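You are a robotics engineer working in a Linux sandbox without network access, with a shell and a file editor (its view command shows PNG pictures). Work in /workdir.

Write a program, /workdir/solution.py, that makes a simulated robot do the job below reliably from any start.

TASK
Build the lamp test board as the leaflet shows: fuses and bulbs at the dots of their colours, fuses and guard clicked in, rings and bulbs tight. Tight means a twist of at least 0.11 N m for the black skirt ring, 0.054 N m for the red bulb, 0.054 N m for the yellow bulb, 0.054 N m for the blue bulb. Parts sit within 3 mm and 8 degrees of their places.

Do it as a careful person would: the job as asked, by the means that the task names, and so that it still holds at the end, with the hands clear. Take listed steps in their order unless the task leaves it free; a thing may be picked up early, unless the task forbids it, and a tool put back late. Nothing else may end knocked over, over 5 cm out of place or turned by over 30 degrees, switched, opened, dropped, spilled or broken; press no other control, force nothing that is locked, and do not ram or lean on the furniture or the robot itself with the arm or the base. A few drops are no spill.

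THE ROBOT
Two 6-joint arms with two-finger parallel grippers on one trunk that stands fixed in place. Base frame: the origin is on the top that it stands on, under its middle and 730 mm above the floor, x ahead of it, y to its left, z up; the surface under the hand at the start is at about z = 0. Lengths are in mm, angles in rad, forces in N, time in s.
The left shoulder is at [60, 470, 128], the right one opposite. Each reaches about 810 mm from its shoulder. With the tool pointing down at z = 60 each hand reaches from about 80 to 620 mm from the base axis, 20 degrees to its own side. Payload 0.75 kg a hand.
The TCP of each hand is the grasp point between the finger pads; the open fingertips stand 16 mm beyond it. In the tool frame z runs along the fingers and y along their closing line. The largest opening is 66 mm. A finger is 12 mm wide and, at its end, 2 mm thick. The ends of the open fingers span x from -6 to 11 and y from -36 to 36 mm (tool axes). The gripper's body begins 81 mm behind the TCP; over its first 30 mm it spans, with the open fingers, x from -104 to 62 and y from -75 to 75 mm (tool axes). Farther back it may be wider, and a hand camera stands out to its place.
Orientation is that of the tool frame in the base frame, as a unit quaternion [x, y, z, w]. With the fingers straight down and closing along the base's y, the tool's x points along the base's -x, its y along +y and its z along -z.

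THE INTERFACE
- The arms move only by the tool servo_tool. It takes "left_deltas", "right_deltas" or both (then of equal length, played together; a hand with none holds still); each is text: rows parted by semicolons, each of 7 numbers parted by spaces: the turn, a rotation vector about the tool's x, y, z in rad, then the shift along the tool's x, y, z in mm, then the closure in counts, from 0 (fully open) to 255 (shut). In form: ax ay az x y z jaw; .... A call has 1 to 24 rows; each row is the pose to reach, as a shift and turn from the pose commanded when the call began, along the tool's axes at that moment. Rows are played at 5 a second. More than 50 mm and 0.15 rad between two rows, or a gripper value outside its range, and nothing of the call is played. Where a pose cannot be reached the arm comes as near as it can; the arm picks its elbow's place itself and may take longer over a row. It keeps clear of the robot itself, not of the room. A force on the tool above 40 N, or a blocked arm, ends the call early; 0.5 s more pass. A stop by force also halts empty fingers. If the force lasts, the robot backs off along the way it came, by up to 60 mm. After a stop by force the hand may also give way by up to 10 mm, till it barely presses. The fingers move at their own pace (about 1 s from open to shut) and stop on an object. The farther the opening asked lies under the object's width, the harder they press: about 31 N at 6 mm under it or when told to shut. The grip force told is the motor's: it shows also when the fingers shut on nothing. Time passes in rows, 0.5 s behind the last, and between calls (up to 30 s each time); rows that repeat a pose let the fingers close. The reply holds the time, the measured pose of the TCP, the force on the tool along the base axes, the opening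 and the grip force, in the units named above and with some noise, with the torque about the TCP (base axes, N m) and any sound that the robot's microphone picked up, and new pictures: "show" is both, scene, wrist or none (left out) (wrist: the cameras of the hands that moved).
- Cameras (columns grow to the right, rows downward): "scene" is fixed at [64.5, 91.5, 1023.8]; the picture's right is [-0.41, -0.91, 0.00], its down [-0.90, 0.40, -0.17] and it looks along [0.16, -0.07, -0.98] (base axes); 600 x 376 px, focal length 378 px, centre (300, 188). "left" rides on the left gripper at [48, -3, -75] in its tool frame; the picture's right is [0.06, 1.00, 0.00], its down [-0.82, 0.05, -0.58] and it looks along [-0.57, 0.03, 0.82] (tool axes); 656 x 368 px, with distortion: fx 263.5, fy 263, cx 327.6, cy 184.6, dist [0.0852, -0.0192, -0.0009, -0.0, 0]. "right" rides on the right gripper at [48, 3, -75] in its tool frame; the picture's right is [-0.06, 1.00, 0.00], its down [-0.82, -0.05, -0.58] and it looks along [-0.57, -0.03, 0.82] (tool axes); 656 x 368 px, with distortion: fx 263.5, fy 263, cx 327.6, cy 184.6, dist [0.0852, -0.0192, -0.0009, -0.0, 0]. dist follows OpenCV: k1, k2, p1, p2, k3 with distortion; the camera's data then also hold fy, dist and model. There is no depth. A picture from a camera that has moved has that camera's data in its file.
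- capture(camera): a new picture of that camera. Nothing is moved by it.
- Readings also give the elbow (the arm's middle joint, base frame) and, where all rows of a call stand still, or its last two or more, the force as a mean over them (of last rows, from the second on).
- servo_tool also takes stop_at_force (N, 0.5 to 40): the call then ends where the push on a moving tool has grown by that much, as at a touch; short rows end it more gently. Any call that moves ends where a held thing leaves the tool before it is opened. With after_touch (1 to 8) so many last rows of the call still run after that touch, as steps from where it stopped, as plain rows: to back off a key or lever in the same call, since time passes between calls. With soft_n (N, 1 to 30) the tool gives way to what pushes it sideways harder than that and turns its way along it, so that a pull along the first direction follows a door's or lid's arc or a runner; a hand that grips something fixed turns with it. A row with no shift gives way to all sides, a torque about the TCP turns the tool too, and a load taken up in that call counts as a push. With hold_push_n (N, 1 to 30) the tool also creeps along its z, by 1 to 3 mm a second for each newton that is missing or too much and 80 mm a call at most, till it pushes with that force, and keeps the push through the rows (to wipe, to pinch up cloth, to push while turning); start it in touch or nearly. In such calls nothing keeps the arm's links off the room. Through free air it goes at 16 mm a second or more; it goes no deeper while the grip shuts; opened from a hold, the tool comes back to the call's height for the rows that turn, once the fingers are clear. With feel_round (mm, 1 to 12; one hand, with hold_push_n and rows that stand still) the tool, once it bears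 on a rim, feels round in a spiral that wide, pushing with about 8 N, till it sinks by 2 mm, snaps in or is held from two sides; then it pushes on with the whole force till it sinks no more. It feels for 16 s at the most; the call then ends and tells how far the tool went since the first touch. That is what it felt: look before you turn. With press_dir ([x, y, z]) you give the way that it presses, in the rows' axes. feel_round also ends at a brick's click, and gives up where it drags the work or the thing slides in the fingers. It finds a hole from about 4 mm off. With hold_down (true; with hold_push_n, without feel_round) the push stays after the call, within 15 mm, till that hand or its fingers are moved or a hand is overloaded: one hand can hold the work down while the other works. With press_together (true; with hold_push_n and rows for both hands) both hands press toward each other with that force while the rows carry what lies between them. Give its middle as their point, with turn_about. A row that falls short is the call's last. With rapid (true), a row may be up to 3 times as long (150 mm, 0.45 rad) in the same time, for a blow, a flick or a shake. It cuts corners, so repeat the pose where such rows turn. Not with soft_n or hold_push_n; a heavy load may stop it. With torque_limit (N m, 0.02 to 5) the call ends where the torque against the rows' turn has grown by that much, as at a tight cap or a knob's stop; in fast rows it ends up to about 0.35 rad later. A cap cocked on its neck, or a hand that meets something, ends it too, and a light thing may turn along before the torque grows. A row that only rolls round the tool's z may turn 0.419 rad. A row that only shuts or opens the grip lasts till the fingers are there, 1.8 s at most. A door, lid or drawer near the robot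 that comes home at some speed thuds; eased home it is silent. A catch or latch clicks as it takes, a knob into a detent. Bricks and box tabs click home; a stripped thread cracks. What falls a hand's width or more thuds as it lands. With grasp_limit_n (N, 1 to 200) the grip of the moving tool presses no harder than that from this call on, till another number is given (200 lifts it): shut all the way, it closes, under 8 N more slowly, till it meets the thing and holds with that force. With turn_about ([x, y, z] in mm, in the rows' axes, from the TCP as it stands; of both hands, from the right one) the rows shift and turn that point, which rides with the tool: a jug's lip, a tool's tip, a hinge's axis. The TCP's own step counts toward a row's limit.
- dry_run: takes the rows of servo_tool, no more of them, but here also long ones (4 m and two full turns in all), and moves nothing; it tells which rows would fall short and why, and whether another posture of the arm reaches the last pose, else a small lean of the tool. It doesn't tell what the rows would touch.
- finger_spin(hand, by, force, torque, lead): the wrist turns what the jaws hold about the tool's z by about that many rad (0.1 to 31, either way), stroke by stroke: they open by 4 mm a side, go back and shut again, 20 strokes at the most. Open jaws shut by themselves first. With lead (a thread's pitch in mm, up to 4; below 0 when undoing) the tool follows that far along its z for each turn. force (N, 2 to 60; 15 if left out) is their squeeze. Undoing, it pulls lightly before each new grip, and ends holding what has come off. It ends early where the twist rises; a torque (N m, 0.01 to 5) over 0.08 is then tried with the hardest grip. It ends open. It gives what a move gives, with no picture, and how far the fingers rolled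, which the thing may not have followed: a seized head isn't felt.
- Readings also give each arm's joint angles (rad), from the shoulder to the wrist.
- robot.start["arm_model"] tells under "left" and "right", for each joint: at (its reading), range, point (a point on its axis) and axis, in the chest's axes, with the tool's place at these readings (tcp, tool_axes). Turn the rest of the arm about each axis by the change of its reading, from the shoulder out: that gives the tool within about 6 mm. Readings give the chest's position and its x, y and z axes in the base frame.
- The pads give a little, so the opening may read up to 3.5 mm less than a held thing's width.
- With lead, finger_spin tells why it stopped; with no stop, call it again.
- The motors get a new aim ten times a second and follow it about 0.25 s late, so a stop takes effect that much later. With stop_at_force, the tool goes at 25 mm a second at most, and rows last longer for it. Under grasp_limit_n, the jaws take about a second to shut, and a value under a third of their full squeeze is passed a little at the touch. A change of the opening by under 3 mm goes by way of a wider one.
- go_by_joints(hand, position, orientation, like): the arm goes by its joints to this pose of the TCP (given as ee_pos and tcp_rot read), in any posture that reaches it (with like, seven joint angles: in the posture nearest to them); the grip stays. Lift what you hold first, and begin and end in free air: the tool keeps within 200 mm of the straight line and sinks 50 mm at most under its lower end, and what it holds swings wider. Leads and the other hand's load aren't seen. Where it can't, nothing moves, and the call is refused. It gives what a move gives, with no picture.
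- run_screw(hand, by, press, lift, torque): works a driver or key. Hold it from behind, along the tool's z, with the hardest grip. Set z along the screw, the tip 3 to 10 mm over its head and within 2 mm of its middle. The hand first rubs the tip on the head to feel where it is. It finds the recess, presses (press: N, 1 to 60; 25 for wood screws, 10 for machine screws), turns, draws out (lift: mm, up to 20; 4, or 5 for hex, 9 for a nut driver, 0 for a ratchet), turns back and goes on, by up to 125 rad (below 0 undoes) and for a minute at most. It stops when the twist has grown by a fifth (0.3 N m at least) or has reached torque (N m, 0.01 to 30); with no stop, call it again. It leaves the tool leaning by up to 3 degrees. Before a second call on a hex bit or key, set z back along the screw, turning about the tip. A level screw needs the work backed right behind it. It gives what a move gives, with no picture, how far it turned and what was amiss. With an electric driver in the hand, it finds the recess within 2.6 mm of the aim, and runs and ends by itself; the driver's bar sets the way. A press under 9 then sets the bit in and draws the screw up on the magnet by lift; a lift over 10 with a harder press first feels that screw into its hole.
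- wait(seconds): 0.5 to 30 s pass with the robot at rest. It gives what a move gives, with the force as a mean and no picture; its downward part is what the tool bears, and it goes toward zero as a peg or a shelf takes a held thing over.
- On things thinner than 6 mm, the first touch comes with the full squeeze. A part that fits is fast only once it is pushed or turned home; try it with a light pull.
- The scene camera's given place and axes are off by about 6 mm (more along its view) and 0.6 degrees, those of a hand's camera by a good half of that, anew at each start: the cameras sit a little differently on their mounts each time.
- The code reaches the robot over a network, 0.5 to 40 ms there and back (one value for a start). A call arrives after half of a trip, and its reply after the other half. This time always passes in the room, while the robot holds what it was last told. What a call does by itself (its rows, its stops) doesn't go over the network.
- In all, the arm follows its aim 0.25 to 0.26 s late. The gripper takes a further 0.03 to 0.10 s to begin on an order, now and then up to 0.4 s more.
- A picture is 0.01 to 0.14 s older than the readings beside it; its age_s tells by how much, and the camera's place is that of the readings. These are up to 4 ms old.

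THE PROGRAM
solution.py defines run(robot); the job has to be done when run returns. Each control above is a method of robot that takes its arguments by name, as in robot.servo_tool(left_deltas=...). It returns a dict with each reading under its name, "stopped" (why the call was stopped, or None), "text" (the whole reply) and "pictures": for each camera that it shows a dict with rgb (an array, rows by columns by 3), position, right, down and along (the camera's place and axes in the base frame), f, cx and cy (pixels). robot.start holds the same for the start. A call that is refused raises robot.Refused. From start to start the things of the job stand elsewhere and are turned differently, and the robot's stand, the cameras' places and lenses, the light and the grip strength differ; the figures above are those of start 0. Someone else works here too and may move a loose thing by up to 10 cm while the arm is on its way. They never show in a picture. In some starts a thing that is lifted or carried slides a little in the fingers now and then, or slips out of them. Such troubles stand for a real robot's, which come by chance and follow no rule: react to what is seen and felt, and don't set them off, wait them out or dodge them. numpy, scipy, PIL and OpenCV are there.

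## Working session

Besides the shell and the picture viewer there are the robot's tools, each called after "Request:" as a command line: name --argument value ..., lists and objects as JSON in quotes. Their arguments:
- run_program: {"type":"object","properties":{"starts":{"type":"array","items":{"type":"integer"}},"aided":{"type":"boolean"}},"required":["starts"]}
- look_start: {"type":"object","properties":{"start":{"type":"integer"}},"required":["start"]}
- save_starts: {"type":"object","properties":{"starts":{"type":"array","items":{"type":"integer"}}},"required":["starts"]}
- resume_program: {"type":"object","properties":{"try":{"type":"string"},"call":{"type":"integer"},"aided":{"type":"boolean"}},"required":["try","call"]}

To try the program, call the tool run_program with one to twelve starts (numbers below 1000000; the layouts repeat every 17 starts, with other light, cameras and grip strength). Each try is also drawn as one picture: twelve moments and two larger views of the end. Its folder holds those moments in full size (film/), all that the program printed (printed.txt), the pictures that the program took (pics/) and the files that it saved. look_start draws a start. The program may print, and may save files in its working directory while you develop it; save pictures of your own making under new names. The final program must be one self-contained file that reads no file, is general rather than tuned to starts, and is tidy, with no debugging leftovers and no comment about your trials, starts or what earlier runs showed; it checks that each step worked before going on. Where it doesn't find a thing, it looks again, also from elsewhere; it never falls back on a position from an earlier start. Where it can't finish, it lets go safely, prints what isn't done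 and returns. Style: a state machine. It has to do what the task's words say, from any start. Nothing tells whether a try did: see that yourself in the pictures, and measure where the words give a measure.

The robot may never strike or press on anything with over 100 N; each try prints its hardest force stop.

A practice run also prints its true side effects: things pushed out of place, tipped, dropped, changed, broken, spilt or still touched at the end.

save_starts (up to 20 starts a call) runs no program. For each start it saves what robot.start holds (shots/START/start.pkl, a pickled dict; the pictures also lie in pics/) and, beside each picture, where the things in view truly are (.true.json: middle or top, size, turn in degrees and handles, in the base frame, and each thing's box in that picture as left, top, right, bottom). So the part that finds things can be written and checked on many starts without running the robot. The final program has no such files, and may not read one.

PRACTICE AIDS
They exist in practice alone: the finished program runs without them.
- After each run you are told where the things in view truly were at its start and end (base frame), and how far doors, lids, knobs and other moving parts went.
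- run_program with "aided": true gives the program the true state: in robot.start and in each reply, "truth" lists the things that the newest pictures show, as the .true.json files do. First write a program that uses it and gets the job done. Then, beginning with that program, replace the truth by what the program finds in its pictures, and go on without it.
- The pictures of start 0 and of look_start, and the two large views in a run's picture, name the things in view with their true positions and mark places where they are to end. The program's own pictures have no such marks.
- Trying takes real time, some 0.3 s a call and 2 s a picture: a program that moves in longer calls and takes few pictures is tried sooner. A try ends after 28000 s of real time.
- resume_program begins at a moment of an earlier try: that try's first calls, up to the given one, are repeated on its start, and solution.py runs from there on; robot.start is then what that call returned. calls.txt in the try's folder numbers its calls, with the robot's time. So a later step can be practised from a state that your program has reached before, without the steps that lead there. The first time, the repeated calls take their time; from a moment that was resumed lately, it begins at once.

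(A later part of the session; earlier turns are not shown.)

```bash
cd /workdir; cat src/g_parts.py
```

```text
from f_room import *

# ---------------------------------------------------------------- the parts

LEANING = np.array([6, 6, 6, 0.2, 0.2, 0.3])  # how far a part that does not lie flat may be from a guess
SEATED = np.array([1, 1, 4, 0.03, 0.03, 0.1])  # and one that is in its seat
PAINTS = {"red": unit([1, -0.8, -0.3]), "yellow": unit([0.4, 0.6, -1]), "blue": unit([-1, 0, 1])}
PALER = unit([-0.5, 0, 1])  # than wood
NEAR_AND_FAR = ((8, 4, 2.5), (20, 8, 4, 2.5))  # pixels within which a fit seeks edges, round by round


def best_of(fits):
    return max(fits, key=lambda fit: fit.score)


def likely(fit, score):
    return fit.score > score and fit.share > 0.5


def lean_cost(pitch):
    return 4 * pitch ** 2 + 0.5 * abs(pitch)


class Thread:
    """How a part is screwed on: mm a turn, turns, the twist that is tight, the squeeze for it and the seat's play in rad."""

    def __init__(self, pitch, turns, tight, squeeze, play):
        self.pitch, self.angle, self.squeeze, self.play = pitch, 2 * np.pi * turns, squeeze, play
        self.limit = tight + 0.03

    def advance(self, turned):
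        return self.pitch * np.clip(turned, 0, self.angle) / (2 * np.pi)


class Kind:
    """A sort of part: its shape, its looks, how it is gripped and where it belongs. Its z is up once it is fitted."""

    period = np.pi  # it looks the same when turned by this much about z; None if it is round
    rests = ((np.eye(4), 1),)  # how it may lie on the table, and at how many headings to try each
    spread = np.array([5, 5, 1.2, 0.008, 0.008, 0.3])  # how far its pose may be from such a guess
    held_spread = np.array([2, 1, 2, 0.02, 0.06, 0.06])  # the same in the fingers, in the tool's axes
    swings = (-0.24, -0.12, 0.12, 0.24)  # turns by which a fit may be stuck beside the true heading
    floats = False  # whether it is found at any height, as on a rack
    pitches = (0, 0.15, -0.15, 0.3, -0.3, 0.45, -0.45)  # by which the fingers may lean when they hold it
    rack = 0.0  # how far a wooden rack, which looks like bare table, may reach round where it is found
    sunk = -np.inf  # up to which height its seat hides it
    bore = 0.0  # within which radius it is seen from inside
    askew = ()  # how it may hang in its seat instead of sitting in it
    wiggle = 0.0  # by how much it is turned to and fro to make it drop in
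    slack = 3.0  # by how much it may seem too high when it sits
    stances = None  # the ways it may point, if a look from above does not tell
    thread = None
    clicks = False

    def symmetries(self):
        """The turns that leave the part as it is."""
        return [spin(angle) for angle in np.arange(0, 6.28, self.period or np.pi / 12)]

    def turned_like(self, T, other):
        """The pose that looks like T and is turned most like the other."""
        angle = heading(T[:3, :3].T @ other[:3, 0])
        return T @ spin(angle - wrap(angle, self.period) if self.period else angle)

    def grip(self, angle=0.0, pitch=0.0, along=0.0):
        """The part's pose in the tool's axes."""
        return shift(0.5 if self.thread else 2.0, 0, self.depth) @ inverse(pointing_down(self.handle + along * X, angle, pitch))

    def grips(self):
        """The ways to hold the part, each with a cost."""
        return [(lean_cost(pitch), self.grip(angle, pitch))
                for pitch in self.pitches for angle in np.arange(0, self.period or 0.1, np.pi / 12)]

    def end_grips(self):
        """Ways to draw the part out from where the fingers find no room at its middle."""
        return []

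    def width_in(self, grip):
        return self.width

    def opening_for(self, grip):
        return min(self.width_in(grip) + 17, OPEN)

    def outlines(self, view, local, above):
        """Masks of the part's tell-tale patch in a picture, and of a band round it."""
        inner, outer = np.zeros((2, view.rows, view.columns), np.uint8)
        corners = apply(local, np.maximum(self.patch, (-np.inf, -np.inf, above)))
        view.cover(inner, corners, 0)
        view.cover(outer, corners, 2 + int(1000 / length(corners.mean(0))))
        return inner > 0, outer > inner

    def fit(self, view, guess, spread=None, reaches=(8, 4, 2.5), hidden=None, axes=np.eye(3), above=-np.inf):
        """Fits the part near a pose; the fit's score tells from 0 to 1 how well the picture bears it out."""
        def edges_for(eye):
            edges = self.edges(eye)
            return edges[(edges.points[:, 2] > above) | (np.hypot(*edges.points[:, :2].T) < self.bore)]

        pivot = pose(axes, apply(guess, self.middle))
        local, back = inverse(view.camera) @ pivot, inverse(pivot) @ guess
        hidden, spread = view.hidden if hidden is None else hidden, self.spread if spread is None else spread
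        fit = Fit(view, edges_for, lambda values: local @ step_pose(values) @ back, spread, reaches, hidden)
        fit.pose, fit.score = view.camera @ fit.local, 0.0
        if fit.support > 0.3 and abs(fit.values[2]) < 2.5 * spread[2] + 2:
            cue = self.cue_in(view)
            inner, outer = (cue[mask & (hidden == 0)] for mask in self.outlines(view, fit.local, above))
            contrast = inner.sum() / max(len(inner), 1) - 0.5 * outer.sum() / max(len(outer), 1)
            fit.score = fit.support * float(np.clip(contrast / self.contrast, 0, 1))
        return fit

    def fit_seated(self, view, guess):
        """Fits the part in its seat, where it may also hang askew."""
        fit = self.fit(view, guess, SEATED, (14, 4, 2.5), above=self.sunk)
        others = [self.fit(view, guess @ askew, SEATED, above=self.sunk) for askew in self.askew]
        return max([fit] + others, key=lambda other: other.support + 0.03 * (other is fit))

    def polish(self, view, fit, hidden, spread=None):
        """The best of the fits that begin turned, nearer and farther than this one."""
        for starts in ([(angle, 0) for angle in self.swings], [(0, share) for share in (-0.04, 0, 0.04)]):
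            middle = apply(fit.pose, self.middle)
            sight = middle - view.camera[:3, 3]
            guesses = [shift(*middle + share * sight * self.floats) @ spin(angle) @ shift(*-middle) @ fit.pose for angle, share in starts]
            fit = best_of([fit] + [self.fit(view, guess, spread, (5, 2.5), hidden) for guess in guesses])
        return fit

    def refit(self, view, guess, hidden):
        """Fits the part from near by, where it was seen from afar. It may lean on something."""
        middle = apply(guess, self.middle)
        first = best_of(self.fit(view, guess, None, reaches, hidden) for reaches in NEAR_AND_FAR)
        best = best_of([self.polish(view, first, hidden)] + self.seek(view, hidden, middle))
        leant = tilt(guess) > 0.15
        if best.score < 0.8 or leant:
            first = best_of(self.fit(view, T, LEANING, reaches, hidden) for T in (guess, best.pose) for reaches in NEAR_AND_FAR)
            leaning = self.polish(view, first, hidden, LEANING)
            if leaning.score > best.score + (-0.02 if leant else 0.1):
                return leaning
        return best

    def cue_in(self, view):
        if self.name not in view.cues:
            view.cues = {self.name: self.cue(view)}
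        return view.cues[self.name]

    def spots(self, view, rest, hidden):
        """Places, with a heading, where a picture shows a patch of the part's colour and size."""
        cell, height, eye = self.half[1] / 4, apply(rest, self.middle)[2], view.camera[:3, 3]
        steps = np.arange(-1.6, 1.6, cell / (eye[2] - height)) * (eye[2] - height)
        places = np.stack(np.meshgrid(eye[0] + steps, eye[1] + steps, [height], indexing="ij"), -1)[:, :, 0]
        pixels = view.project(places)
        shown = view.shows(pixels, hidden).astype(np.float32)
        cue = shown * view.sample(self.cue_in(view).astype(np.float32), pixels)
        steps = np.arange(-1, 1.001, 1 / (self.half[0] // cell + 6)) * (self.half[0] // cell + 6) * cell
        offsets = np.stack(np.meshgrid(steps, steps, [0], indexing="ij"), -1)[:, :, 0]
        headings, scores = np.arange(0, np.pi, np.pi / 24 if self.half[0] > self.half[1] else np.pi), []
        for angle in headings:
            along, across = np.abs(offsets @ level(angle)), offsets @ level(angle + np.pi / 2)
            radius = np.hypot(np.maximum(along - self.half[0] + self.half[1], 0), across) / self.half[1]
            inner, outer = ((mask / mask.sum()).astype(np.float32) for mask in (radius < 1, abs(radius - 2) < 0.35))
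            scores.append(cv2.filter2D(cue, -1, inner) / np.maximum(cv2.filter2D(shown, -1, inner), 0.8)
                          - cv2.filter2D(cue, -1, outer) / np.maximum(cv2.filter2D(shown, -1, outer), 0.1))
        score = np.max(scores, 0)
        peaks = np.argwhere((score > 0.3) & (score == cv2.dilate(score, np.ones((11, 11)))))
        found = []
        for i, j in sorted(peaks, key=lambda peak: -score[tuple(peak)]):
            if len(found) < 8 and all(length(places[i, j] - other) > self.half[0] for other, _ in found):
                found.append((places[i, j], headings[np.argmax([layer[i, j] for layer in scores])]))
        return found

    def fit_any_way(self, view, rest, place, angle, tries, hidden=None):
        """The best of the fits that begin at several headings."""
        span = self.period if self.period and tilt(rest) < 0.1 else 2 * np.pi
        centred = shift(*-apply(rest, self.middle)) @ rest
        reach = np.clip(round(130 * self.half[1] / length(place - view.camera[:3, 3])), 6, 20)
        return best_of(self.fit(view, shift(*place) @ spin(angle + span * k / tries) @ centred, None, (reach, 4, 2.5), hidden)
                       for k in range(tries))

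    def first_fits(self, view, hidden, rests, near=None):
        return [self.fit_any_way(view, rest, place, angle, tries, hidden) for rest, tries in rests
                for place, angle in self.spots(view, rest, hidden) if near is None or length((place - near)[:2]) < 30]

    def seek(self, view, hidden, near=None):
        """Fits of all that looks like this part in a picture, or near a place in it."""
        fits = [self.polish(view, fit, hidden) for fit in self.first_fits(view, hidden, self.rests, near) if likely(fit, 0.4)]
        return [fit for fit in fits if likely(fit, 0.5)]

    def seek_fallen(self, view, hidden):
        """The same for a part that may also lie on the base or lean on something."""
        rests = [(raised(rest, height), tries) for rest, tries in self.rests for height in (0, BOARD_TOP + 1)]
        fits = sorted((fit for fit in self.first_fits(view, hidden, rests) if likely(fit, 0.3)), key=lambda fit: -fit.score)
        return [fit for fit in (self.refit(view, fit.pose, hidden) for fit in fits[:4]) if likely(fit, 0.5)]


class Fuse(Kind):
    middle, half, contrast = 0 * Z, (7, 7), 0.65
    corners = lathe((5.1, -19), (5.1, 19))[:, ::-1]
    patch = lathe((4.6, -9), (4.6, 9))[:, ::-1]
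    rests = ((shift(0, 0, 11), 10),)
    spread = np.array([5, 5, 5, 0.012, 0.012, 0.3])
    held_spread = np.array([2, 1, 1.5, 0.02, 0.02, 0.06])
    handle, depth, width = 0 * Z, 12.0, 10.0
    seat_height, entry, clicks = 31.0, 5.0, True
    end_play = 1.0
    rack, floats = 65.0, True

    def __init__(self, colour):
        self.colour, self.name = colour, f"{colour} fuse"

    def symmetries(self):
        return [pose(turn(X * roll)) @ flip for roll in (0, 0.12, -0.12) for flip in super().symmetries()]

    def grips(self):
        return [(lean_cost(pitch), self.grip(0, pitch)) for pitch in self.pitches]

    def end_grips(self):
        by_one_end = [(0.8 + lean_cost(pitch), self.grip(0, pitch, 18.5)) for pitch in self.pitches[:3]]
        return by_one_end + [(0.4 + lean_cost(pitch) + abs(aside) / 10, shift(aside, 0, 0) @ self.grip(np.pi / 2, pitch))
                             for pitch in self.pitches[:5] for aside in (0, -2, 4)]

    def width_in(self, grip):
        return 38.0 if abs(grip[1, 0]) > 0.7 else self.width

    def cue(self, view):
        return view.painted(self.colour)

    def edges(self, eye):
        paint = PAINTS[self.colour]
        edges = [flanks(eye, -8.5 * X, 8.5 * X, 4.85, paint, 1.2)]
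        for end in (-1, 1):
            band, cap = (circle(end * x * X, radius, count=24, axes=(Y, Z)) for x, radius in ((9.3, 4.85), (18.85, 4.9)))
            band = band[facing(band, eye, 0.2)]
            edges += [Edges(band.points, band.along, -end * X, paint), cap[facing(cap, eye, 0.2) | (eye[0] * end > 25)],
                      flanks(eye, end * 10 * X, end * 18 * X, 4.97, ANY, 1.5, 0.35)]
        return joined(edges)


class Guard(Kind):
    name = "clear guard"
    middle, half, contrast = 11 * Z, (77, 14), 0.5
    corners = patch = np.vstack([box(x, 13, 0, 21.5) for x in (77, 46, 15)])
    handle, depth, width = 14 * Z, 8.0, 26.0
    seat_height, entry, clicks = 18.5, 15.0, True
    end_play = 3.0

    def grips(self):
        return [(lean_cost(pitch) + abs(along) / 40, self.grip(0, pitch, along))
                for pitch in self.pitches for along in (0, 20, -20, 40, -40)]

    def cue(self, view):
        warmth = (view.tone[..., 1] ** 2 - view.tone[..., 2] ** 2) / (view.value + 10)
        wooden = (view.wooden() & (view.hidden == 0)).astype(np.float32)
        usual = cv2.blur(warmth * wooden, (161, 161)) / (cv2.blur(wooden, (161, 161)) + 1e-3)
        return (cv2.blur(warmth, (3, 3)) < 0.75 * usual) & (view.saturation > 0.17) & (np.abs(view.hue - 20) < 20)

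    def edges(self, eye):
        return box_rim(eye, (-77, -13, 0), (77, 13, 20.7), unit([-0.2, -0.6, 1]), 2.0, 0.4)


class Foot(Kind):
    name = "cream foot"
    middle, half, contrast = 10 * Z, (22, 22), 0.65
    corners = patch = np.vstack([box(29, 20, 0, 7.5), lathe((17.8, 23.8))])
    rests = ((np.eye(4), 8),)
    handle, depth, width = 17 * Z, 10.0, 35.5
    seat_height, entry = 19.0, 7.0

    def cue(self, view):
        return (view.saturation < 0.38) & (view.value > 80) & ((np.abs(view.hue - 50) < 26) | view.glare)

    def edges(self, eye):
        plate = joined([box_rim(eye, (-28.87, -19.83, 0), (28.87, 19.83, 7.5), unit([0, 0.5, 1]))]
                       + [circle((x, 0, 7.5), 2.6, -BRIGHT, 14) for x in (-23.45, 23.45)])
        outer, inner = circle(Z * 23.5, 17.2, ANY, 48, 0.6), circle(Z * 23.3, 15.7, -BRIGHT, 48)
        collar = joined([outer, inner[facing(inner, eye)]])
        return joined([beside(plate, eye, 19, 0, 24), collar[np.abs(collar.points[:, 0]) > 6.5]])


class Shell(Kind):
    name = "brass shell"
    middle, half, contrast = 16 * Z, (14, 14), 0.6
    patch = lathe((14.2, 0), (14.2, 25))
    corners = np.vstack([patch, box(3, 17.7, 10, 15)])
    rests = ((np.eye(4), 6),)
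    handle, depth, width = 21 * Z, 12.0, 28.5
    seat_height, entry, sunk = 27.0, 16.0, 17.0
    bore, wiggle, slack = 13.2, 0.08, 2.4
    askew = tuple(shift(0, 0, 13.7) @ pose(turn(X * angle)) @ shift(0, 0, -12) for angle in (0.12, -0.12))

    def grips(self):
        """Best between the lugs, with one of them in sight."""
        return [(cost + 2 * (abs(grip[1, 1]) - 0.55) ** 2 + (abs(grip[1, 1]) > 0.8), grip) for cost, grip in super().grips()]

    def polish(self, view, fit, hidden, spread=None):
        """Turns the fit so that the lugs lie where the picture is more golden than beside them."""
        band = joined([circle(15 * Z, radius, count=120) for radius in (15.5, 16.2, 16.9)])
        points = beside(band, inverse(fit.local)[:3, 3], 14.8, 0, 25).points
        pixels = view.image_of(apply(fit.local, points))
        colours = view.sample(view.rgb, pixels).astype(float)
        gold = colours @ (-0.5, 1, -0.5) / (colours[:, 0] + 20)
        angles = np.radians(np.arange(-90, 90, 3))
        apart = np.abs(wrap(np.arctan2(-points[:, 0], points[:, 1]) - angles[:, None], np.pi))
        on, off = (mask & view.shows(pixels, hidden) for mask in (apart < 0.15, np.abs(apart - 0.35) < 0.12))
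        rise = on @ gold / np.maximum(on.sum(1), 1) - off @ gold / np.maximum(off.sum(1), 1)
        angle = angles[np.argmax(rise * np.sqrt(np.minimum(on.sum(1), off.sum(1)).clip(0, 20)))]
        return self.fit(view, fit.pose @ spin(angle), spread, (4, 2.5), hidden)

    def cue(self, view):
        golden = (np.abs(view.hue - 47) < 17) & ((view.saturation > 0.35) | view.glare)
        return golden | ((np.abs(view.hue - 30) < 14) & (view.saturation > 0.73))

    def edges(self, eye):
        foot = circle(Z * 0.8, 14.3, ANY, 40, 0.6)
        lugs = joined([box_rim(eye, (-2.9, low, 10), (2.9, high, 15), ANY, 1.0, 1.0)
                       for low, high in ((14, 17.7), (-17.7, -14))])
        floor = circle(Z * 2.3, 13.15, ANY, 48)
        at_rim = floor.points + (eye - floor.points) * 22.6 / max(eye[2] - 2.3, 1)
        return joined([circle(Z * 24.9, radius, ANY, 48, 0.8) for radius in (13.25, 13.55)]
                      + [floor[np.hypot(*at_rim[:, :2].T) < 12.2], flanks(eye, 2 * Z, 24 * Z, 14.2, weight=0.6),
                         foot[facing(foot, eye, 0.1)], beside(lugs, eye, 14.8, 0, 25)])


class Ring(Kind):
    name, period = "black ring", None
    middle, half, contrast = 16 * Z, (20, 20), 0.5
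    corners = patch = lathe((22, 0), (21.2, 27))
    handle, depth, width = 19 * Z, 9.0, 42.5
    seat_height, entry = 33.0, 10.0
    thread = Thread(pitch=2.0, turns=2.0, tight=0.11, squeeze=18.0, play=0.0)

    def cue(self, view):
        return (view.saturation * view.value < 32) & (view.value < 135)

    def edges(self, eye):
        foot, far, near = (circle(Z * 2.5, 21.9, -BRIGHT, 48), circle(Z * 27.2, 20.9, -unit([1, 0.2, -0.3]), 64),
                           circle(Z * 27.2, 20.9, ANY, 64))
        return joined([far[~facing(far, eye)], near[facing(near, eye)], circle(Z * 27.2, 16.8, ANY, 48),
                       flanks(eye, 2 * Z, 26 * Z, 21.3, -BRIGHT, weight=0.6), foot[facing(foot, eye, 0.1)]])


class Bulb(Kind):
    period = None
    middle, half, contrast = 50.5 * Z, (20, 20), 0.75
    patch = lathe(*((22.3 * np.cos(angle), 50.5 + 22.3 * np.sin(angle)) for angle in np.linspace(-1.3, 1.3, 7)))
    corners = np.vstack([patch, lathe((8, 0), (13.3, 6))])
    rests = ((shift(0, 0, 3), 1), (shift(0, 0, 12) @ pose(turn(Y * np.radians(78))), 12))
    spread = np.array([5, 5, 4, 0.02, 0.02, 0.3])
    handle, depth, width = middle, 8.0, 44.0
    pitches = Kind.pitches + (0.6, -0.6, 0.75, -0.75)
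    seat_height, entry, sunk = 35.5, 11.0, 27.0
    rack, floats = 75.0, True
    stances = np.array([turn(level(2.4 * k) * (k ** 0.5 / 60 + k / 3500)) for k in range(4000)])  # from upright to lying
    thread = Thread(pitch=3.6, turns=1.5, tight=0.054, squeeze=12.0, play=0.16)

    def __init__(self, colour):
        self.colour, self.name = colour, f"{colour} bulb"

    def cue(self, view):
        return view.painted(self.colour)

    def edges(self, eye):
        paint = PAINTS[self.colour]
        ball, hem = ball_rim(eye, self.middle, 22.15, paint, 64), circle(Z * 30, 13.7, count=48)
        hem = hem[facing(hem, eye, 0.15)]
        neck = joined([Edges(hem.points, hem.along, Z, paint), flanks(eye, 23 * Z, 29 * Z, 13.2, PALER, 1.0),
                       flanks(eye, 7 * Z, 21 * Z, 12.6, ANY, 2.0, 0.4)])
        sight = unit(eye - neck.points)
        clear = np.linalg.norm(np.cross(self.middle - neck.points, sight), axis=1) > 23.2
        return joined([ball[ball.points[:, 2] > 41], neck[clear | (eye[2] < 30)]])

    def turned_like(self, T, other):
        """A bulb that has stayed in its place keeps its axis, unless it lies with its neck in plain view."""
        step = apply(T, self.middle) - apply(other, self.middle)
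        if length(step) > 12 or tilt(T) > 0.8 and tilt(inverse(T) @ other) < 0.4:
            return super().turned_like(T, other)
        return shift(*step) @ other

    def votes(self, view, middle):
        """For each stance, how well a picture shows the paint's hem and the flanks of the white collar below it."""
        eye, axes = view.camera[:3, 3] - middle, self.stances[:, None, :, 2]
        aside = unit(np.cross(axes, eye))

        def vote(points, inward, change):
            inner, outer = (view.project(middle + points + side * inward) for side in (1.1, -1.1))
            step = np.maximum((view.sample(view.tone, inner) - view.sample(view.tone, outer)) @ change, 0)
            clear = np.clip(np.linalg.norm(np.cross(points, unit(eye - points)), axis=2) - 22.7, 0, 1) * view.shows(outer)
            return (clear * (step / (step + 1.5) - 0.3)).mean(1) / np.maximum(clear.mean(1), 0.7)

        arc, heights = np.linspace(-1.2, 1.2, 13)[:, None], np.linspace(-31, -21.5, 7)[:, None]
        outward = np.cos(arc) * np.cross(aside, axes) + np.sin(arc) * aside
        return (2 * vote(13.7 * outward - 20.5 * axes, unit(axes - outward), PAINTS[self.colour])
                + sum(vote(side * 13.1 * aside + heights * axes, -side * aside, PALER) for side in (-1, 1)))

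    def standing(self, middle, votes, axis):
        """The pose with the most votes near this axis that keeps the neck above the table. Nearly upright counts as upright."""
        axes = self.stances[:, :, 2]
        buried = middle[2] - self.middle[2] * axes[:, 2] < -12
        stance = self.stances[np.argmax(votes - 0.5 * np.linalg.norm(axes - axis, axis=1) - 10 * buried)]
        return pose(stance if tilt(stance) > 0.07 else np.eye(3), middle) @ shift(*-self.middle)
```

```bash
cd /workdir; for d in runs/026_* runs/027_*; do echo -n "$d $(wc -l < $d/calls.txt) pics $(ls $d/pics/*.png | wc -l) :"; awk '{ $1="";$2="";$3=""; print }' $d/calls.txt | sort | uniq -c | sort -rn | tr -s ' ' | tr '\n' ';' ; echo; done; awk '{ $1="";$2="";$3=""; print }' runs/025_start39/calls.txt | sort | uniq -c; cat dev/t9.py dev/t10.py; cat build.py
```

```text
runs/026_start86 823 pics 111 : 768 servo_tool; 46 dry_run; 9 go_by_joints;
runs/026_start87 735 pics 109 : 683 servo_tool; 44 dry_run; 8 go_by_joints;
runs/026_start88 784 pics 103 : 734 servo_tool; 42 dry_run; 8 go_by_joints;
runs/026_start89 774 pics 111 : 726 servo_tool; 40 dry_run; 8 go_by_joints;
runs/026_start90 761 pics 109 : 711 servo_tool; 42 dry_run; 8 go_by_joints;
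runs/026_start91 741 pics 106 : 691 servo_tool; 42 dry_run; 8 go_by_joints;
runs/026_start92 1015 pics 152 : 947 servo_tool; 60 dry_run; 8 go_by_joints;
runs/026_start93 757 pics 110 : 705 servo_tool; 44 dry_run; 8 go_by_joints;
runs/026_start94 824 pics 115 : 769 servo_tool; 47 dry_run; 8 go_by_joints;
runs/026_start95 778 pics 110 : 726 servo_tool; 44 dry_run; 8 go_by_joints;
runs/026_start96 726 pics 102 : 675 servo_tool; 42 dry_run; 9 go_by_joints;
runs/027_start100 707 pics 103 : 659 servo_tool; 40 dry_run; 8 go_by_joints;
runs/027_start101 826 pics 109 : 775 servo_tool; 43 dry_run; 8 go_by_joints;
runs/027_start114 836 pics 115 : 784 servo_tool; 43 dry_run; 9 go_by_joints;
runs/027_start115 726 pics 101 : 678 servo_tool; 40 dry_run; 8 go_by_joints;
runs/027_start116 772 pics 102 : 724 servo_tool; 40 dry_run; 8 go_by_joints;
runs/027_start117 715 pics 100 : 668 servo_tool; 39 dry_run; 8 go_by_joints;
runs/027_start118 756 pics 102 : 708 servo_tool; 40 dry_run; 8 go_by_joints;
runs/027_start119 776 pics 115 : 716 servo_tool; 52 dry_run; 8 go_by_joints;
runs/027_start136 842 pics 116 : 780 servo_tool; 54 dry_run; 8 go_by_joints;
runs/027_start98 793 pics 113 : 743 servo_tool; 42 dry_run; 8 go_by_joints;
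runs/027_start99 732 pics 105 : 684 servo_tool; 40 dry_run; 8 go_by_joints;
     48    dry_run
     10    go_by_joints
    760    servo_tool
def side_data(job,part,arm):
    for v in job.station.side_views(arm,part): log('  side',part.kind.name)
def prepare(job):
    stock=job.take_stock
    def take_stock():
        nxt=stock(); x,y=job.station.board[:2,3]
        if x>280: 
            rng=np.random.default_rng(int(x)); count=[0]
            for s in job.seats[:2]: s.done=True
            def carry():
                arm=job.arm; job.goal=job.plan.target; f=arm.follow
                def follow(path):
                    k=max(2,int(len(path)*rng.uniform(.2,1))); f(path[:k])
                arm.follow=follow
                try: job.station.travel(arm,raised(job.goal@inverse(job.grip),job.kind.entry+HOVER),job.load)
                finally: del arm.follow
                low=apply(arm.tool,job.load)[:,2].min(); at=arm.tool[:3,3]; arm.jaw=job.kind.width+17
                arm.move(shift(*unit((job.goal[:3,3]-at)*[1,1,0])*60)@arm.tool); job.grip=None; arm.move(raised(arm.tool,50)); arm.jaw=OPEN
                g=job.station.viewpoint(arm,at*[1,1,0],280,0.)
                if g is not None: job.station.look_from(arm,g)
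                log('DROP',job.kind.name,low,at,[(t['centre'],t['tilt']) for t in SPY.truth if t['name'].split()[-1]==job.kind.name.split()[-1] and t['name'][0]==job.kind.name[0] and length((t['centre']-at)[:2])<130])
                job.seat.done=True; job.station.parts.remove(job.part); return job.choose
            job.carry=carry
            return nxt
        c='blue' if y>200 or y<-60 else 'yellow'
        for s in job.seats: s.done=f'{c} dot' not in s.name and not(y>200 and s.name in('yellow fuse',))
        fin=job.finish
        def finish():
            S=job.station
            if job.grip is None:
              for p in [p for p in S.parts if isinstance(p.kind,Bulb) and p.seat is None and p.pose is not None][:2]:
                arm=min(S.arms,key=lambda a:length(a.chain.shoulder-p.middle)); job.arm=arm
                d=level(heading(p.middle-arm.chain.shoulder)*0+np.pi+ (0.6 if p.kind.colour=='red' else -.3)); T=pointing_down(p.middle+8*Z,np.pi/2*-arm.side); arm.jaw=OPEN
                S.travel(arm,raised(T,50)); arm.move(T,20); arm.set_jaw(50); arm.move(shift(*-21*X)@T,6); arm.set_jaw(OPEN); arm.move(raised(arm.tool,60),20)
                side_data(job,p,arm)
            return fin()
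        job.finish=finish
        return nxt
    job.take_stock=take_stock
def on_state(job,state): 
    log('--',state.__name__)
    if SPY.clock>750: raise RuntimeError('time')
_on_state=on_state
def on_state(job,state):
    _on_state(job,state)
    done=sum(s.done for s in job.seats)
    if done!=getattr(on_state,'done',-1): on_state.done,on_state.t=done,SPY.clock
    if on_state.t==0 and 'SAVED' in globals(): on_state.t=SPY.clock
    if SPY.clock>1900 or SPY.clock-on_state.t>420: raise SystemExit
import sys,glob,re
parts=[re.sub(r'^from [a-z]_\w+ import \*\n+','',open(f).read()) for f in sorted(glob.glob('src/[a-z]_*.py'))]
s='\n\n'.join(p.rstrip('\n')+'\n' for p in parts)
saved=[a for a in sys.argv[1:] if a.endswith('.pkz')]; sys.argv=[a for a in sys.argv if a not in saved]
if len(sys.argv)>1:
    s=re.sub(r'(?m)^(\s*)#D ',r'\1',s)
    s+='\n\n'+open('dev/hooks.py').read()+'\n'+'\n'.join(open(f'dev/{a}.py').read() for a in sys.argv[1:])
    for f in saved:
        import base64; n,name=re.search(r'state_(\d+)_(\w+)',f).groups(); s+=f'\nSAVED_N={n}; SAVED_STATE={name!r}\nSAVED={base64.b64encode(open(f,"rb").read())!r}\n'
else:
    s=re.sub(r'(?m)^\s*#D .*\n','',s)
open('solution.py','w').write(s); compile(s,'solution.py','exec'); print(len(s.split('\n')),'lines')
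```

```bash
cd /workdir; cat src/c_arm.py src/a_geom.py
```

```text
from b_view import *

# ---------------------------------------------------------------- the arms

JOINTS = [0, 1, 3, 4, 5, 6]
OPEN = 66.0
FINGER_END = 16.0
STIFFNESS = np.array([43.0, 265.0, 227.0, 10.0, 37.0, 10.0]) * 1000  # N mm per rad
FRICTION = np.array([5.0, 12.0, 9.0, 1.5, 2.0, 4.5]) / 1000  # rad by which a moving joint trails its aim
SLIDING, TOUCH = 0.011, 0.014  # the shoulder's lead that lets it sink, and that on top of it for a light push
ROLL = np.eye(6)[5]
ROW_SHIFT, ROW_TURN, ROWS_A_CALL = 40.0, 0.125, 21


class Trouble(Exception):
    """A step did not go as planned."""


class Chain:
    """The geometry of one arm."""

    def __init__(self, model, chest):
        at, points, axes = (np.array(model[key], float)[JOINTS] for key in ("at", "point", "axis"))
        self.limits = np.array(model["range"], float)[JOINTS]
        self.shoulder = points[1] + np.round(chest)
        self.sense = np.sign(axes[0, 2])
        upper = turn(-Y * at[1]) @ turn(-axes[0] * at[0]) @ (points[2] - points[1])
        self.upper = upper * [1, 0, 1]
        self.fore = length(points[4] - points[2])
        self.hand = length(model["tcp"] - points[4])

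    def frames(self, q):
        """The tool's pose, and a point on each joint's axis with that axis."""
        links = (0 * Z, self.upper, self.fore * Z, 0 * Z, 0 * Z, self.hand * Z)
        roll = self.sense * Z
        R, place, points, axes = np.eye(3), self.shoulder, [], []
        for angle, axis, link in zip(q, (roll, Y, Y, roll, Y, roll), links):
            points.append(place)
            axes.append(R @ axis)
            R = R @ turn(axis * angle)
            place = place + R @ link
        return pose(R, place), np.array(points), np.array(axes)

    def tool(self, q):
        return self.frames(q)[0]

    def jacobian(self, q):
        T, points, axes = self.frames(q)
        return np.vstack([np.cross(axes, T[:3, 3] - points).T, axes.T])

    def solve(self, T, margin=None):
        """Joint angles of a tool pose; with a margin, None unless they keep that far from their limits."""
        wrist = T[:3, 3] - self.hand * T[:3, 2] - self.shoulder
        span, upper = length(wrist), length(self.upper)
        cosine = (span ** 2 - upper ** 2 - self.fore ** 2) / (2 * upper * self.fore)
        bend = np.arccos(np.clip(cosine, -1, 1))
        crook = np.arctan2(self.upper[0], self.upper[2])
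        lift = np.arctan2(self.fore * np.sin(bend), upper + self.fore * np.cos(bend))
        waist = heading(wrist)
        shoulder = np.arctan2(length(wrist[:2]), wrist[2]) - lift - crook
        R = (turn(Z * waist) @ turn(Y * (shoulder + bend + crook))).T @ T[:3, :3]
        q = np.array([waist, shoulder, bend + crook, np.arctan2(R[1, 2], R[0, 2]),
                      np.arccos(np.clip(R[2, 2], -1, 1)), np.arctan2(R[2, 1], -R[2, 0])])
        q[[0, 3, 5]] *= self.sense
        if margin is None:
            return q
        free = np.all(q > self.limits[:, 0] + margin) and np.all(q < self.limits[:, 1] - margin)
        return q if free and bend > 0.25 + margin and q[4] > 0.2 + margin and abs(q[3]) < 1.9 else None

    def sag(self, q):
        """How far each joint's aim lies from the joint under the arm's own weight."""
        elbow = (turn(Y * q[1]) @ self.upper)[0]
        fore = self.fore * np.sin(q[1] + q[2])
        return np.array([0, -0.0572 * elbow - 0.0242 * fore, -0.036 * fore, 0, 0, 0]) / 1000


class Arm:
    """One arm with its gripper. Poses are true ones: the joints' zero offsets are allowed for."""

    def __init__(self, robot, name):
        start = robot.start
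        self.robot, self.name = robot, name
        self.chain = Chain(start["arm_model"][name], start["chest position"])
        self.side = np.sign(self.chain.shoulder[1])
        self.offsets = np.zeros(6)
        self.jaw, self.snaps = OPEN, 0
        self.take(start)
        self.told_mount = inverse(self.chain.tool(self.q)) @ View(start["pictures"][name]).told
        self.mount = self.told_mount
        self.lose_aim()

    def take(self, reply):
        def reading(key):
            return reply[f"{self.name}_{key}"]

        q = np.array(reading("joint angles"))[JOINTS]
        T, rotation = self.chain.tool(q), Rotation.from_quat(reading("tcp_rot")).as_matrix()
        miss = np.r_[reading("ee_pos") - T[:3, 3], turn_vector(rotation @ T[:3, :3].T), np.zeros(6)]
        trust = np.repeat([1 / 0.06, 1 / 0.0007, 1 / 0.0006, 1 / 0.0006], 3)
        slopes = np.vstack([self.chain.jacobian(q), np.eye(6)]) * trust[:, None]
        self.q = q + np.linalg.lstsq(slopes, miss * trust, rcond=None)[0]
        self.width, self.grip = reading("width"), reading("grip_force")
        self.force, self.twist = np.array(reading("ft_force")), float(reading("torque") @ rotation[:, 2])
        self.stopped = reply.get("stopped")
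        self.snaps += any(line.startswith("heard") and ("snap" in line or "click" in line) for line in reply["text"].splitlines())

    def lose_aim(self):
        """The commanded pose is no longer known exactly."""
        self.aim = self.q + self.chain.sag(self.q)
        self.way = np.zeros(6)
        self.aim_known = False

    def fix_aim(self):
        """In free air: commands the pose outright, so that it is known again."""
        if self.aim_known:
            return
        aim = self.q + self.chain.sag(self.q)
        T = self.chain.tool(aim)
        try:
            reply = self.robot.go_by_joints(hand=self.name, position=T[:3, 3].tolist(), like=np.insert(aim, 2, 0).tolist(),
                                            orientation=Rotation.from_matrix(T[:3, :3]).as_quat().tolist())
        except self.robot.Refused:
            return
        self.take(reply)
        self.aim, self.aim_known = aim, not reply["stopped"]

    @property
    def tool(self):
        return self.chain.tool(self.q + self.offsets)

    def camera_at(self, q):
        return self.chain.tool(q + self.offsets) @ self.mount

    def solve(self, T, margin=None):
        """Motor angles of a true tool pose."""
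        q = self.chain.solve(T, margin)
        if q is None:
            return None
        q = q - self.offsets
        return q if margin is None else self.chain.solve(self.chain.tool(q), margin)

    def rows(self, aims):
        origin = inverse(self.chain.tool(self.aim))
        closure = int(np.clip(round((OPEN - self.jaw) / 0.26), 0, 255))
        rows, last = [], np.zeros(3)
        for aim in aims:
            step = pose_step(origin @ self.chain.tool(aim))
            last = min(step[3:], step[3:] - 2 * np.pi * unit(step[3:]), key=lambda vector: length(vector - last))
            rows.append(" ".join(f"{v:.5f}" for v in (*last, *step[:3])) + f" {closure}")
        return ";".join(rows)

    def play(self, aims, **options):
        """Plays joint aims as rows."""
        rows, last = [], self.aim
        for aim in aims:
            step = pose_step(inverse(self.chain.tool(last)) @ self.chain.tool(aim))
            count = 1 + int(max(length(step[:3]) / 47, length(step[3:]) / (0.143 if length(step[:5]) > 1e-6 else 0.41)))
            rows += [last + (aim - last) * (k + 1) / count for k in range(count)]
            last = aim
        for first in range(0, len(rows), ROWS_A_CALL):
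            part = rows[first:first + ROWS_A_CALL]
            reply = self.robot.servo_tool(**{f"{self.name}_deltas": self.rows(part)}, **options)
            self.take(reply)
            self.aim = part[-1]
            if reply["stopped"] or "out of reach" in reply["text"]:
                self.lose_aim()
                raise Trouble(f"the {self.name} arm stopped: {reply['stopped'] or 'it cannot get there'}")
        return reply

    def follow(self, path):
        """Takes the motors through these angles, with aims that lead by the sag and the friction."""
        lead, last, begin = self.aim - self.q - self.chain.sag(self.q), self.q, self.q
        way, aims = self.way, []
        for q in path:
            step = q - last
            toward = np.sign(step) * FRICTION * 0.85 - lead
            turning = (np.sign(step) != way) & (toward * step > 0)
            lead = lead + np.clip(toward, *np.outer([-1, 1], np.abs(step) * np.where(turning, 12.0, 0.03)))
            way = np.where(np.sign(step) == way, way, 0)
            aims.append(q + self.chain.sag(q) + lead)
            last = q
        self.play(aims)
        moved = (self.q - begin) * np.sign(step) > 0.0015
        self.way = np.where(moved & (lead * step > 0), np.sign(step), 0)

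    def between(self, first, last, share):
        """Motor angles part of the way along a straight line of the tool, which rolls the way its joint allows."""
        a, b = self.chain.tool(first), self.chain.tool(last)
        lean = turn(turn_vector(turn_onto(a[:3, 2], b[:3, 2])) * share)
        q = self.chain.solve(pose(lean @ a[:3, :3], a[:3, 3] + (b[:3, 3] - a[:3, 3]) * share))
        q[5] = first[5] + (last[5] - first[5]) * share
        return np.clip(q, *(self.chain.limits + (0.025, -0.025)).T)

    def straight(self, first, last, pace=ROW_SHIFT):
        """Motor angles, row by row, on the straight way between two postures, easing in and out."""
        a, b = self.chain.tool(first), self.chain.tool(last)
        distance = length(b[:3, 3] - a[:3, 3])
        poses = [self.chain.tool(self.between(first, last, share)) for share in np.linspace(0, 1, 5)]
        angle = sum(length(pose_step(inverse(p) @ n)[3:]) for p, n in zip(poses, poses[1:]))
        count = max(1, int(np.ceil(max(1.3 * distance / pace, 1.1 * angle / ROW_TURN) + min(distance / 8, 2.0))))
        speed = np.minimum(np.minimum(np.arange(count) + 1, 0.6 * (count - np.arange(count))), np.clip(count / 4, 1.5, 3))
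        return [self.between(first, last, share) for share in np.cumsum(speed) / speed.sum()]

    def move(self, goal, pace=ROW_SHIFT):
        self.follow(self.straight(self.q, self.solve(goal), pace))

    @property
    def home(self):
        """A posture that is far from all limits."""
        return self.solve(pointing_down((260, 250 * self.side, 200), -0.8 * self.side))

    def retreat(self, rise):
        """Lifts the tool. Where the arm cannot go straight up, it also makes for home."""
        for share in (0, 0.15, 0.4):
            with contextlib.suppress(Trouble):
                return self.follow(self.straight(self.q, self.between(self.solve(raised(self.tool, rise)), self.home, share), 20.0))
        raise Trouble(f"the {self.name} arm is stuck")

    def can_take(self, postures):
        """Asks the robot which of these neighbouring postures the arm can take without meeting the robot itself."""
        way = [self.between(self.aim, self.home, 0.5), self.home, self.between(self.home, postures[0], 0.5)]
        reply = self.robot.dry_run(**{f"{self.name}_deltas": self.rows(way + list(postures))})
        short = re.search(r"fall short: row ([\d, ]+)", reply["text"])
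        #D if short: log('  dry', reply['text'])
        rows = [int(row) for row in re.findall(r"\d+", short[1])] if short else []
        return np.array([len(way) + index + 1 not in rows for index in range(len(postures))])

    def wrist_trim(self, aside):
        """The turn of the wrist, which has the least friction, that shifts the tool sideways by this much."""
        trim = np.linalg.lstsq(self.chain.jacobian(self.q + self.offsets)[:3, 3:5], aside, rcond=0.2)[0]
        return np.r_[0, 0, 0, trim, trim[0] * -np.cos(self.q[4])]

    def shoulder_way(self):
        """How the tool moves for each rad that the shoulder alone lowers it."""
        return self.chain.jacobian(self.q + self.offsets)[:3, 1]

    def aside(self, goal):
        """How far beside a goal the shoulder alone would lower the tool."""
        miss, way = goal[:3, 3] - self.tool[:3, 3], self.shoulder_way()
        return miss - way * miss[2] / way[2]

    def resting_aim(self):
        """The aim with which the shoulder and the elbow stick where they are."""
        return np.r_[self.aim[0], (self.q + self.chain.sag(self.q))[1:3], self.aim[3:]]

    def sinking_aim(self, lead):
        """The aim with which the shoulder sinks by this angle or pushes, while the elbow is only braced."""
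        return self.resting_aim() + [0, SLIDING + lead, 0.4 * lead, 0, 0, 0]

    def trim(self, goal, within):
        """Trims the wrist till the shoulder would lower the tool onto the goal. Tiny steps need a leap of the roll."""
        aim = self.resting_aim()
        for _ in range(7):
            miss, twist = self.aside(goal), pose_step(inverse(self.tool) @ goal)[5] * self.chain.sense
            if length(miss) <= within and abs(twist) < 0.014 * within:
                return
            aim = aim + 0.8 * (self.wrist_trim(miss) + twist * ROLL)
            #D if _ >= globals().get('TRIMS', 5): state(self, 'trim', goal, miss, twist * 1000, self.q)
            self.play([aim - np.copysign(0.04, self.q[5]) * ROLL, aim, aim])

    def line_up(self, goal, above, within):
        """Brings the tool so far above a goal that the shoulder alone can do the rest."""
        q = self.solve(goal)
        way = self.chain.jacobian(q + self.offsets)[:3, 1]
        self.follow(self.straight(self.q, q + np.eye(6)[1] * above / way[2], 25.0))
        self.trim(goal, within)

    def sink(self, gate, depth=0.0):
        """Lowers the tool through a pose and so far beyond it, or till it rests on something with a light push.

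        Only the shoulder is driven, as that shoves nothing aside; the wrist makes up for its arc afterwards.
        """
        extra, made_up = 0.0, 0.0
        for _ in range(10):
            before, way = self.tool[2, 3], self.shoulder_way()
            beyond = gate[2, 3] - before
            if beyond > depth - 0.9:
                return
            lead = min((beyond - depth) / way[2] + extra, TOUCH)
            trim = self.wrist_trim(way * [1, 1, 0] / way[2] * max(beyond - made_up, 0))
            made_up = max(beyond, made_up)
            self.play([self.sinking_aim(share * lead) + trim for share in (0.5, 1)])
            if before - self.tool[2, 3] < 0.7:
                if lead == TOUCH:
                    return
                extra += 0.004

    def wiggle(self, angle):
        """Rolls the tool to and fro under a light push."""
        for way in (angle, -angle):
            self.play([self.sinking_aim(TOUCH) + way * share * ROLL for share in (0.5, 1, 1, 0.5, 0)])

    def rest(self):
        """Takes the push off the tool where it stands."""
        self.play([self.q + self.chain.sag(self.q)])
        self.way = np.zeros(6)

    def press(self, force):
        """Pushes straight down on what the tool rests on."""
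        lead = self.chain.jacobian(self.q + self.offsets)[2] * -force / STIFFNESS
        aim = self.q + self.chain.sag(self.q) + lead + np.eye(6)[1] * SLIDING * 0.6
        self.play([(self.aim + aim) / 2, aim, aim])

    def set_jaw(self, opening, squeeze=200):
        self.jaw = opening
        self.play([self.aim], grasp_limit_n=squeeze)

    def roll(self, angle, pace, **options):
        """Turns the last joint alone to this angle, by so many rad a row; tells whether the torque stopped it."""
        count = int(abs(angle - self.aim[5]) / pace) + 1
        try:
            self.play(list(np.linspace(self.aim, np.r_[self.aim[:5], angle], count + 1)[1:]), **options)
        except Trouble:
            if "torque" not in (self.stopped or ""):
                raise
            self.aim = self.q
        return bool(self.stopped)
import contextlib
import itertools
import re

import cv2
import numpy as np
from scipy.optimize import least_squares
from scipy.spatial.transform import Rotation

# ---------------------------------------------------------------- geometry

X, Y, Z = np.eye(3)


def unit(v):
    v = np.asarray(v, float)
    return v / np.maximum(np.linalg.norm(v, axis=-1, keepdims=True), 1e-12)


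def length(v):
    return float(np.linalg.norm(v))


def turn(vector):
    """Rotation matrix of a rotation vector."""
    return cv2.Rodrigues(np.asarray(vector, float))[0]


def turn_vector(matrix):
    return Rotation.from_matrix(matrix).as_rotvec()


def turn_onto(a, b):
    """The least rotation that takes the direction a to the direction b."""
    axis = np.cross(a, b)
    return turn(unit(axis) * np.arctan2(length(axis), np.dot(a, b)))


def wrap(angle, period=2 * np.pi):
    return (angle + period / 2) % period - period / 2


def pose(rotation=np.eye(3), position=(0, 0, 0)):
    T = np.eye(4)
    T[:3, :3] = rotation
    T[:3, 3] = position
    return T


def shift(x, y, z):
    return pose(position=(x, y, z))


def raised(T, height):
    return shift(0, 0, height) @ T


def spin(angle):
    return pose(turn(Z * angle))


def inverse(T):
    return pose(T[:3, :3].T, -T[:3, :3].T @ T[:3, 3])


def apply(T, points):
    return np.asarray(points, float) @ T[:3, :3].T + T[:3, 3]


def step_pose(step):
    """Pose of six numbers: a shift and a rotation vector."""
    return pose(turn(step[3:]), step[:3])


def pose_step(T):
    return np.r_[T[:3, 3], turn_vector(T[:3, :3])]


def heading(direction):
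    return float(np.arctan2(direction[1], direction[0]))


def level(angle):
    """The level unit vector with this heading."""
    return np.array([np.cos(angle), np.sin(angle), 0.0])


def tilt(T):
    return float(np.arccos(np.clip(T[2, 2], -1, 1)))


def pointing_down(position, yaw, pitch=0.0):
    """Tool pose with the fingers down; its camera looks toward the heading yaw."""
    return pose(turn(Z * yaw) @ turn(-Y * pitch) @ np.diag([-1.0, 1.0, -1.0]), position)
```

```bash
cd /workdir; grep -H "TROUBLE" runs/0{19,20,21,22,23,24,25}*/log.txt | grep -v "missed\|cannot get" | cut -c1-200 | head -40; cat dev/hooks.py dev/common.py | head -120
```

```text
runs/019_start36/log.txt:[448 p72 623s] TROUBLE the right arm stopped: stopped in row 9 (right hand): the held thing left the tool; the commanded pose is now the measured one
runs/019_start36/log.txt:[489 p74 671s] TROUBLE the right arm stopped: stopped in row 10 (right hand): the held thing left the tool; the commanded pose is now the measured one
runs/019_start39/log.txt:[170 p39 278s] TROUBLE the left arm stopped: stopped in row 2 (left hand): the held thing left the tool; the commanded pose is now the measured one
runs/019_start39/log.txt:[208 p47 311s] TROUBLE the left arm stopped: stopped in row 5 (left hand): the held thing left the tool; the commanded pose is now the measured one
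runs/019_start39/log.txt:[622 p89 835s] TROUBLE the left arm stopped: stopped in row 8 (left hand): the held thing left the tool; the commanded pose is now the measured one
runs/019_start39/log.txt:[681 p91 900s] TROUBLE the left arm stopped: stopped in row 10 (left hand): the held thing left the tool; the commanded pose is now the measured one
runs/019_start39/log.txt:[774 p98 1017s] TROUBLE the right arm stopped: stopped in row 11 (right hand): the held thing left the tool; the commanded pose is now the measured one
runs/019_start40/log.txt:[574 p89 834s] TROUBLE the left arm stopped: stopped in row 10 (left hand): the held thing left the tool; the commanded pose is now the measured one
runs/019_start40/log.txt:[639 p96 913s] TROUBLE the left arm stopped: stopped in row 11 (left hand): the held thing left the tool; the commanded pose is now the measured one
runs/019_start40/log.txt:[725 p103 1012s] TROUBLE the left arm stopped: stopped in row 8 (left hand): the held thing left the tool; the commanded pose is now the measured one
runs/019_start40/log.txt:[782 p105 1074s] TROUBLE the left arm stopped: stopped in row 8 (left hand): the held thing left the tool; the commanded pose is now the measured one
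runs/019_start40/log.txt:[1018 p122 1398s] TROUBLE the left arm stopped: stopped in row 14 (left hand): the held thing left the tool; the commanded pose is now the measured one
runs/021_start65/log.txt:[121 p34 232s] TROUBLE the right arm stopped: stopped in row 6 (right hand): the held thing left the tool; the commanded pose is now the measured one
runs/025_start39/log.txt:[230 p46 346s] TROUBLE the left arm stopped: stopped in row 1 (left hand): the held thing left the tool; the commanded pose is now the measured one
runs/025_start39/log.txt:[248 p48 368s] TROUBLE the left arm stopped: stopped in row 1 (left hand): the held thing left the tool; the commanded pose is now the measured one
runs/025_start75/log.txt:[193 p41 348s] TROUBLE the right arm stopped: stopped in row 2 (right hand): the held thing left the tool; the commanded pose is now the measured one
import pickle, time, traceback
EVENTS = []
_logf = open('log.txt', 'w')
np.set_printoptions(precision=2, suppress=True, linewidth=200)
class Spy:
    def __init__(s, robot):
        s._r = robot; s.start = robot.start; s.Refused = robot.Refused; s.n = 0; s.pics = 0; s.clock = 0; s.truth = robot.start.get('truth')
        global SPY; SPY = s
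    def __getattr__(s, name):
        def call(**kw):
            s.n += 1
            try: r = getattr(s._r, name)(**kw)
            except s.Refused as e:
                log('REFUSED', name, str(e)[:300]); raise
            s.pics += len(r.get('pictures', {})); s.clock = r.get('clock', s.clock); s.last = r
            if r.get('truth'): s.truth = r['truth']
            extra = [l for l in r['text'].split('\n') if not l.startswith(('clock', 'left_', 'right_', 'chest', 'left joints', 'right joints', 'taken'))]
            if any(extra) and name != 'dry_run': log('  >', name, ' | '.join(extra)[:500])
            return r
        return call
def log(*a):
    _logf.write(f'[{SPY.n} p{SPY.pics} {SPY.clock:.0f}s] ' + ' '.join(f'{x:.2f}' if isinstance(x, (float, np.floating)) else str(x) for x in a) + '\n'); _logf.flush()
def event(kind, **d): EVENTS.append(dict(kind=kind, n=SPY.n, pic=SPY.pics, **d))
def guarded(f, robot):
    t0 = time.time(); c0 = time.process_time(); spy = Spy(robot)
    try: f(spy)
    except SystemExit: print("cut off")
    except Exception: log(traceback.format_exc()); print(traceback.format_exc()[-500:])
    log('real', time.time() - t0, 'cpu', time.process_time() - c0, 'MB', __import__('resource').getrusage(0).ru_maxrss // 1024)
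    pickle.dump(EVENTS, open('events.pkl', 'wb'))
def truth_of(kind,T):
    best=None
    for e in EVENTS[::-1]:
        for t in e.get('truth') or []:
            if t['name'].split()[-1]==kind.name.split()[-1] and t['name'].split()[0]==kind.name.split()[0]:
                c=apply(T,(kind.corners.max(0)+kind.corners.min(0))/2); d=c-t['centre']
                if length(d)<25: return t,d
    return None,None
def truth_error(kind,T):
    t,d=truth_of(kind,T)
    if t is None: return f'(none at {T[:3,3].round()})'
    return f"({d[0]:.0f},{d[1]:.0f},{d[2]:.0f};{wrap(np.degrees(heading(T[:3,0]))-t['yaw'],180) if kind.period else 0:.0f})"
def truth_on_board():
    T=SPY.truth or []; b=[t for t in T if 'base' in t['name']]
    if b: truth_on_board.b=b[0]
    if not hasattr(truth_on_board,'b'): return ''
    b=truth_on_board.b; B=inverse(shift(*b['centre'][:2],0)@spin(np.radians(b['yaw']))); s=f"base {b['centre'][:2]} {b['yaw']}"
    for t in T:
        p=apply(B,t['centre'])
        if t is not b and abs(p[0])<160 and abs(p[1])<75: s+=f" | {t['name'].split()[-1]} {p[0]:.0f},{p[1]:.0f} z{t['foot_top_z'][0]:.0f}-{t['foot_top_z'][1]:.0f} y{t['yaw']-b['yaw']:.0f} t{t['tilt']}"
    return s
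def lp(T): return np.r_[T[:3,3],np.degrees(turn_vector(T[:3,:3]))].round(1)
def truth_on_board(seat=None):
    T=SPY.truth or []; b=[t for t in T if 'base' in t['name']]
    if b: truth_on_board.b=b[0]
    if not hasattr(truth_on_board,'b'): return ''
    b=truth_on_board.b; B=inverse(shift(*b['centre'][:2],0)@spin(np.radians(b['yaw']))); s=f"  base {b['centre'][0]:.0f},{b['centre'][1]:.0f} {b['yaw']:.0f}"
    for t in T:
        p=apply(B,t['centre'])
        if t is not b and abs(p[0])<160 and abs(p[1])<75 and (seat is None or length(p[:2]-seat.pose[:2,3])<24): s+=f" | {t['name'].split()[-1]} {p[0]:.0f},{p[1]:.0f} z{t['foot_top_z'][0]:.0f}-{t['foot_top_z'][1]:.0f} y{t['yaw']-b['yaw']:.0f} t{t['tilt']}"
    return s
def state(a,tag,goal,*more): log(' ',tag,a.tool[:3,3]-goal[:3,3],'w',a.width,a.grip,'F',a.force,'tw',a.twist,'lead',((a.aim-a.q-a.chain.sag(a.q))*1000).round(),*more)
def felt(a):
    r=SPY.last
    if a.name+'_torque' not in r: return ''
    return (-a.chain.jacobian(a.q).T@np.r_[r[a.name+'_ft_force'],1000*np.array(r[a.name+'_torque'])]/STIFFNESS*1000).round()
def on_state(job,state):
    n=state.__name__; log('--',n)
    if n in ('choose','reach_round','recover','search','tamp','check','finish'):
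        S=job.station; keep=S.views,S.finger_fits,S.robot; S.views,S.finger_fits,S.robot=[],{},None; places=S.room.places; S.room.places=None
        for a in S.arms: a.robot=None
        import zlib; open(f'state_{SPY.n}_{n}.pkz','wb').write(zlib.compress(dumps(job)))
        S.views,S.finger_fits,S.robot=keep; S.room.places=places
        for a in S.arms: a.robot=S.robot
import io
def dumps(o):
    class P(pickle.Pickler):
        def persistent_id(s,x): return x.__name__ if isinstance(x,type) and globals().get(x.__name__) is x and x.__module__==Job.__module__ else None
    f=io.BytesIO(); P(f).dump(o); return f.getvalue()
def loads(b):
    class U(pickle.Unpickler):
        def persistent_load(s,n): return globals()[n]
    return U(io.BytesIO(b)).load()
def resumed(robot):
    import zlib,base64; job=loads(zlib.decompress(base64.b64decode(SAVED))); S=job.station; S.robot=robot; S.room.places=Room().places; SPY.n=SAVED_N
    for a in S.arms: a.robot=robot
    event('start',start=None,truth=robot.truth); return job
def main(robot):
    if 'SAVED' in globals(): job=resumed(robot); return job.run(getattr(job,SAVED_STATE))
    event('start',start={k:v for k,v in robot.start.items() if k!='pictures'},truth=robot.truth)
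    job=Job(robot); prepare(job); job.run()
def prepare(job): pass
def run(robot): guarded(main,robot)
```

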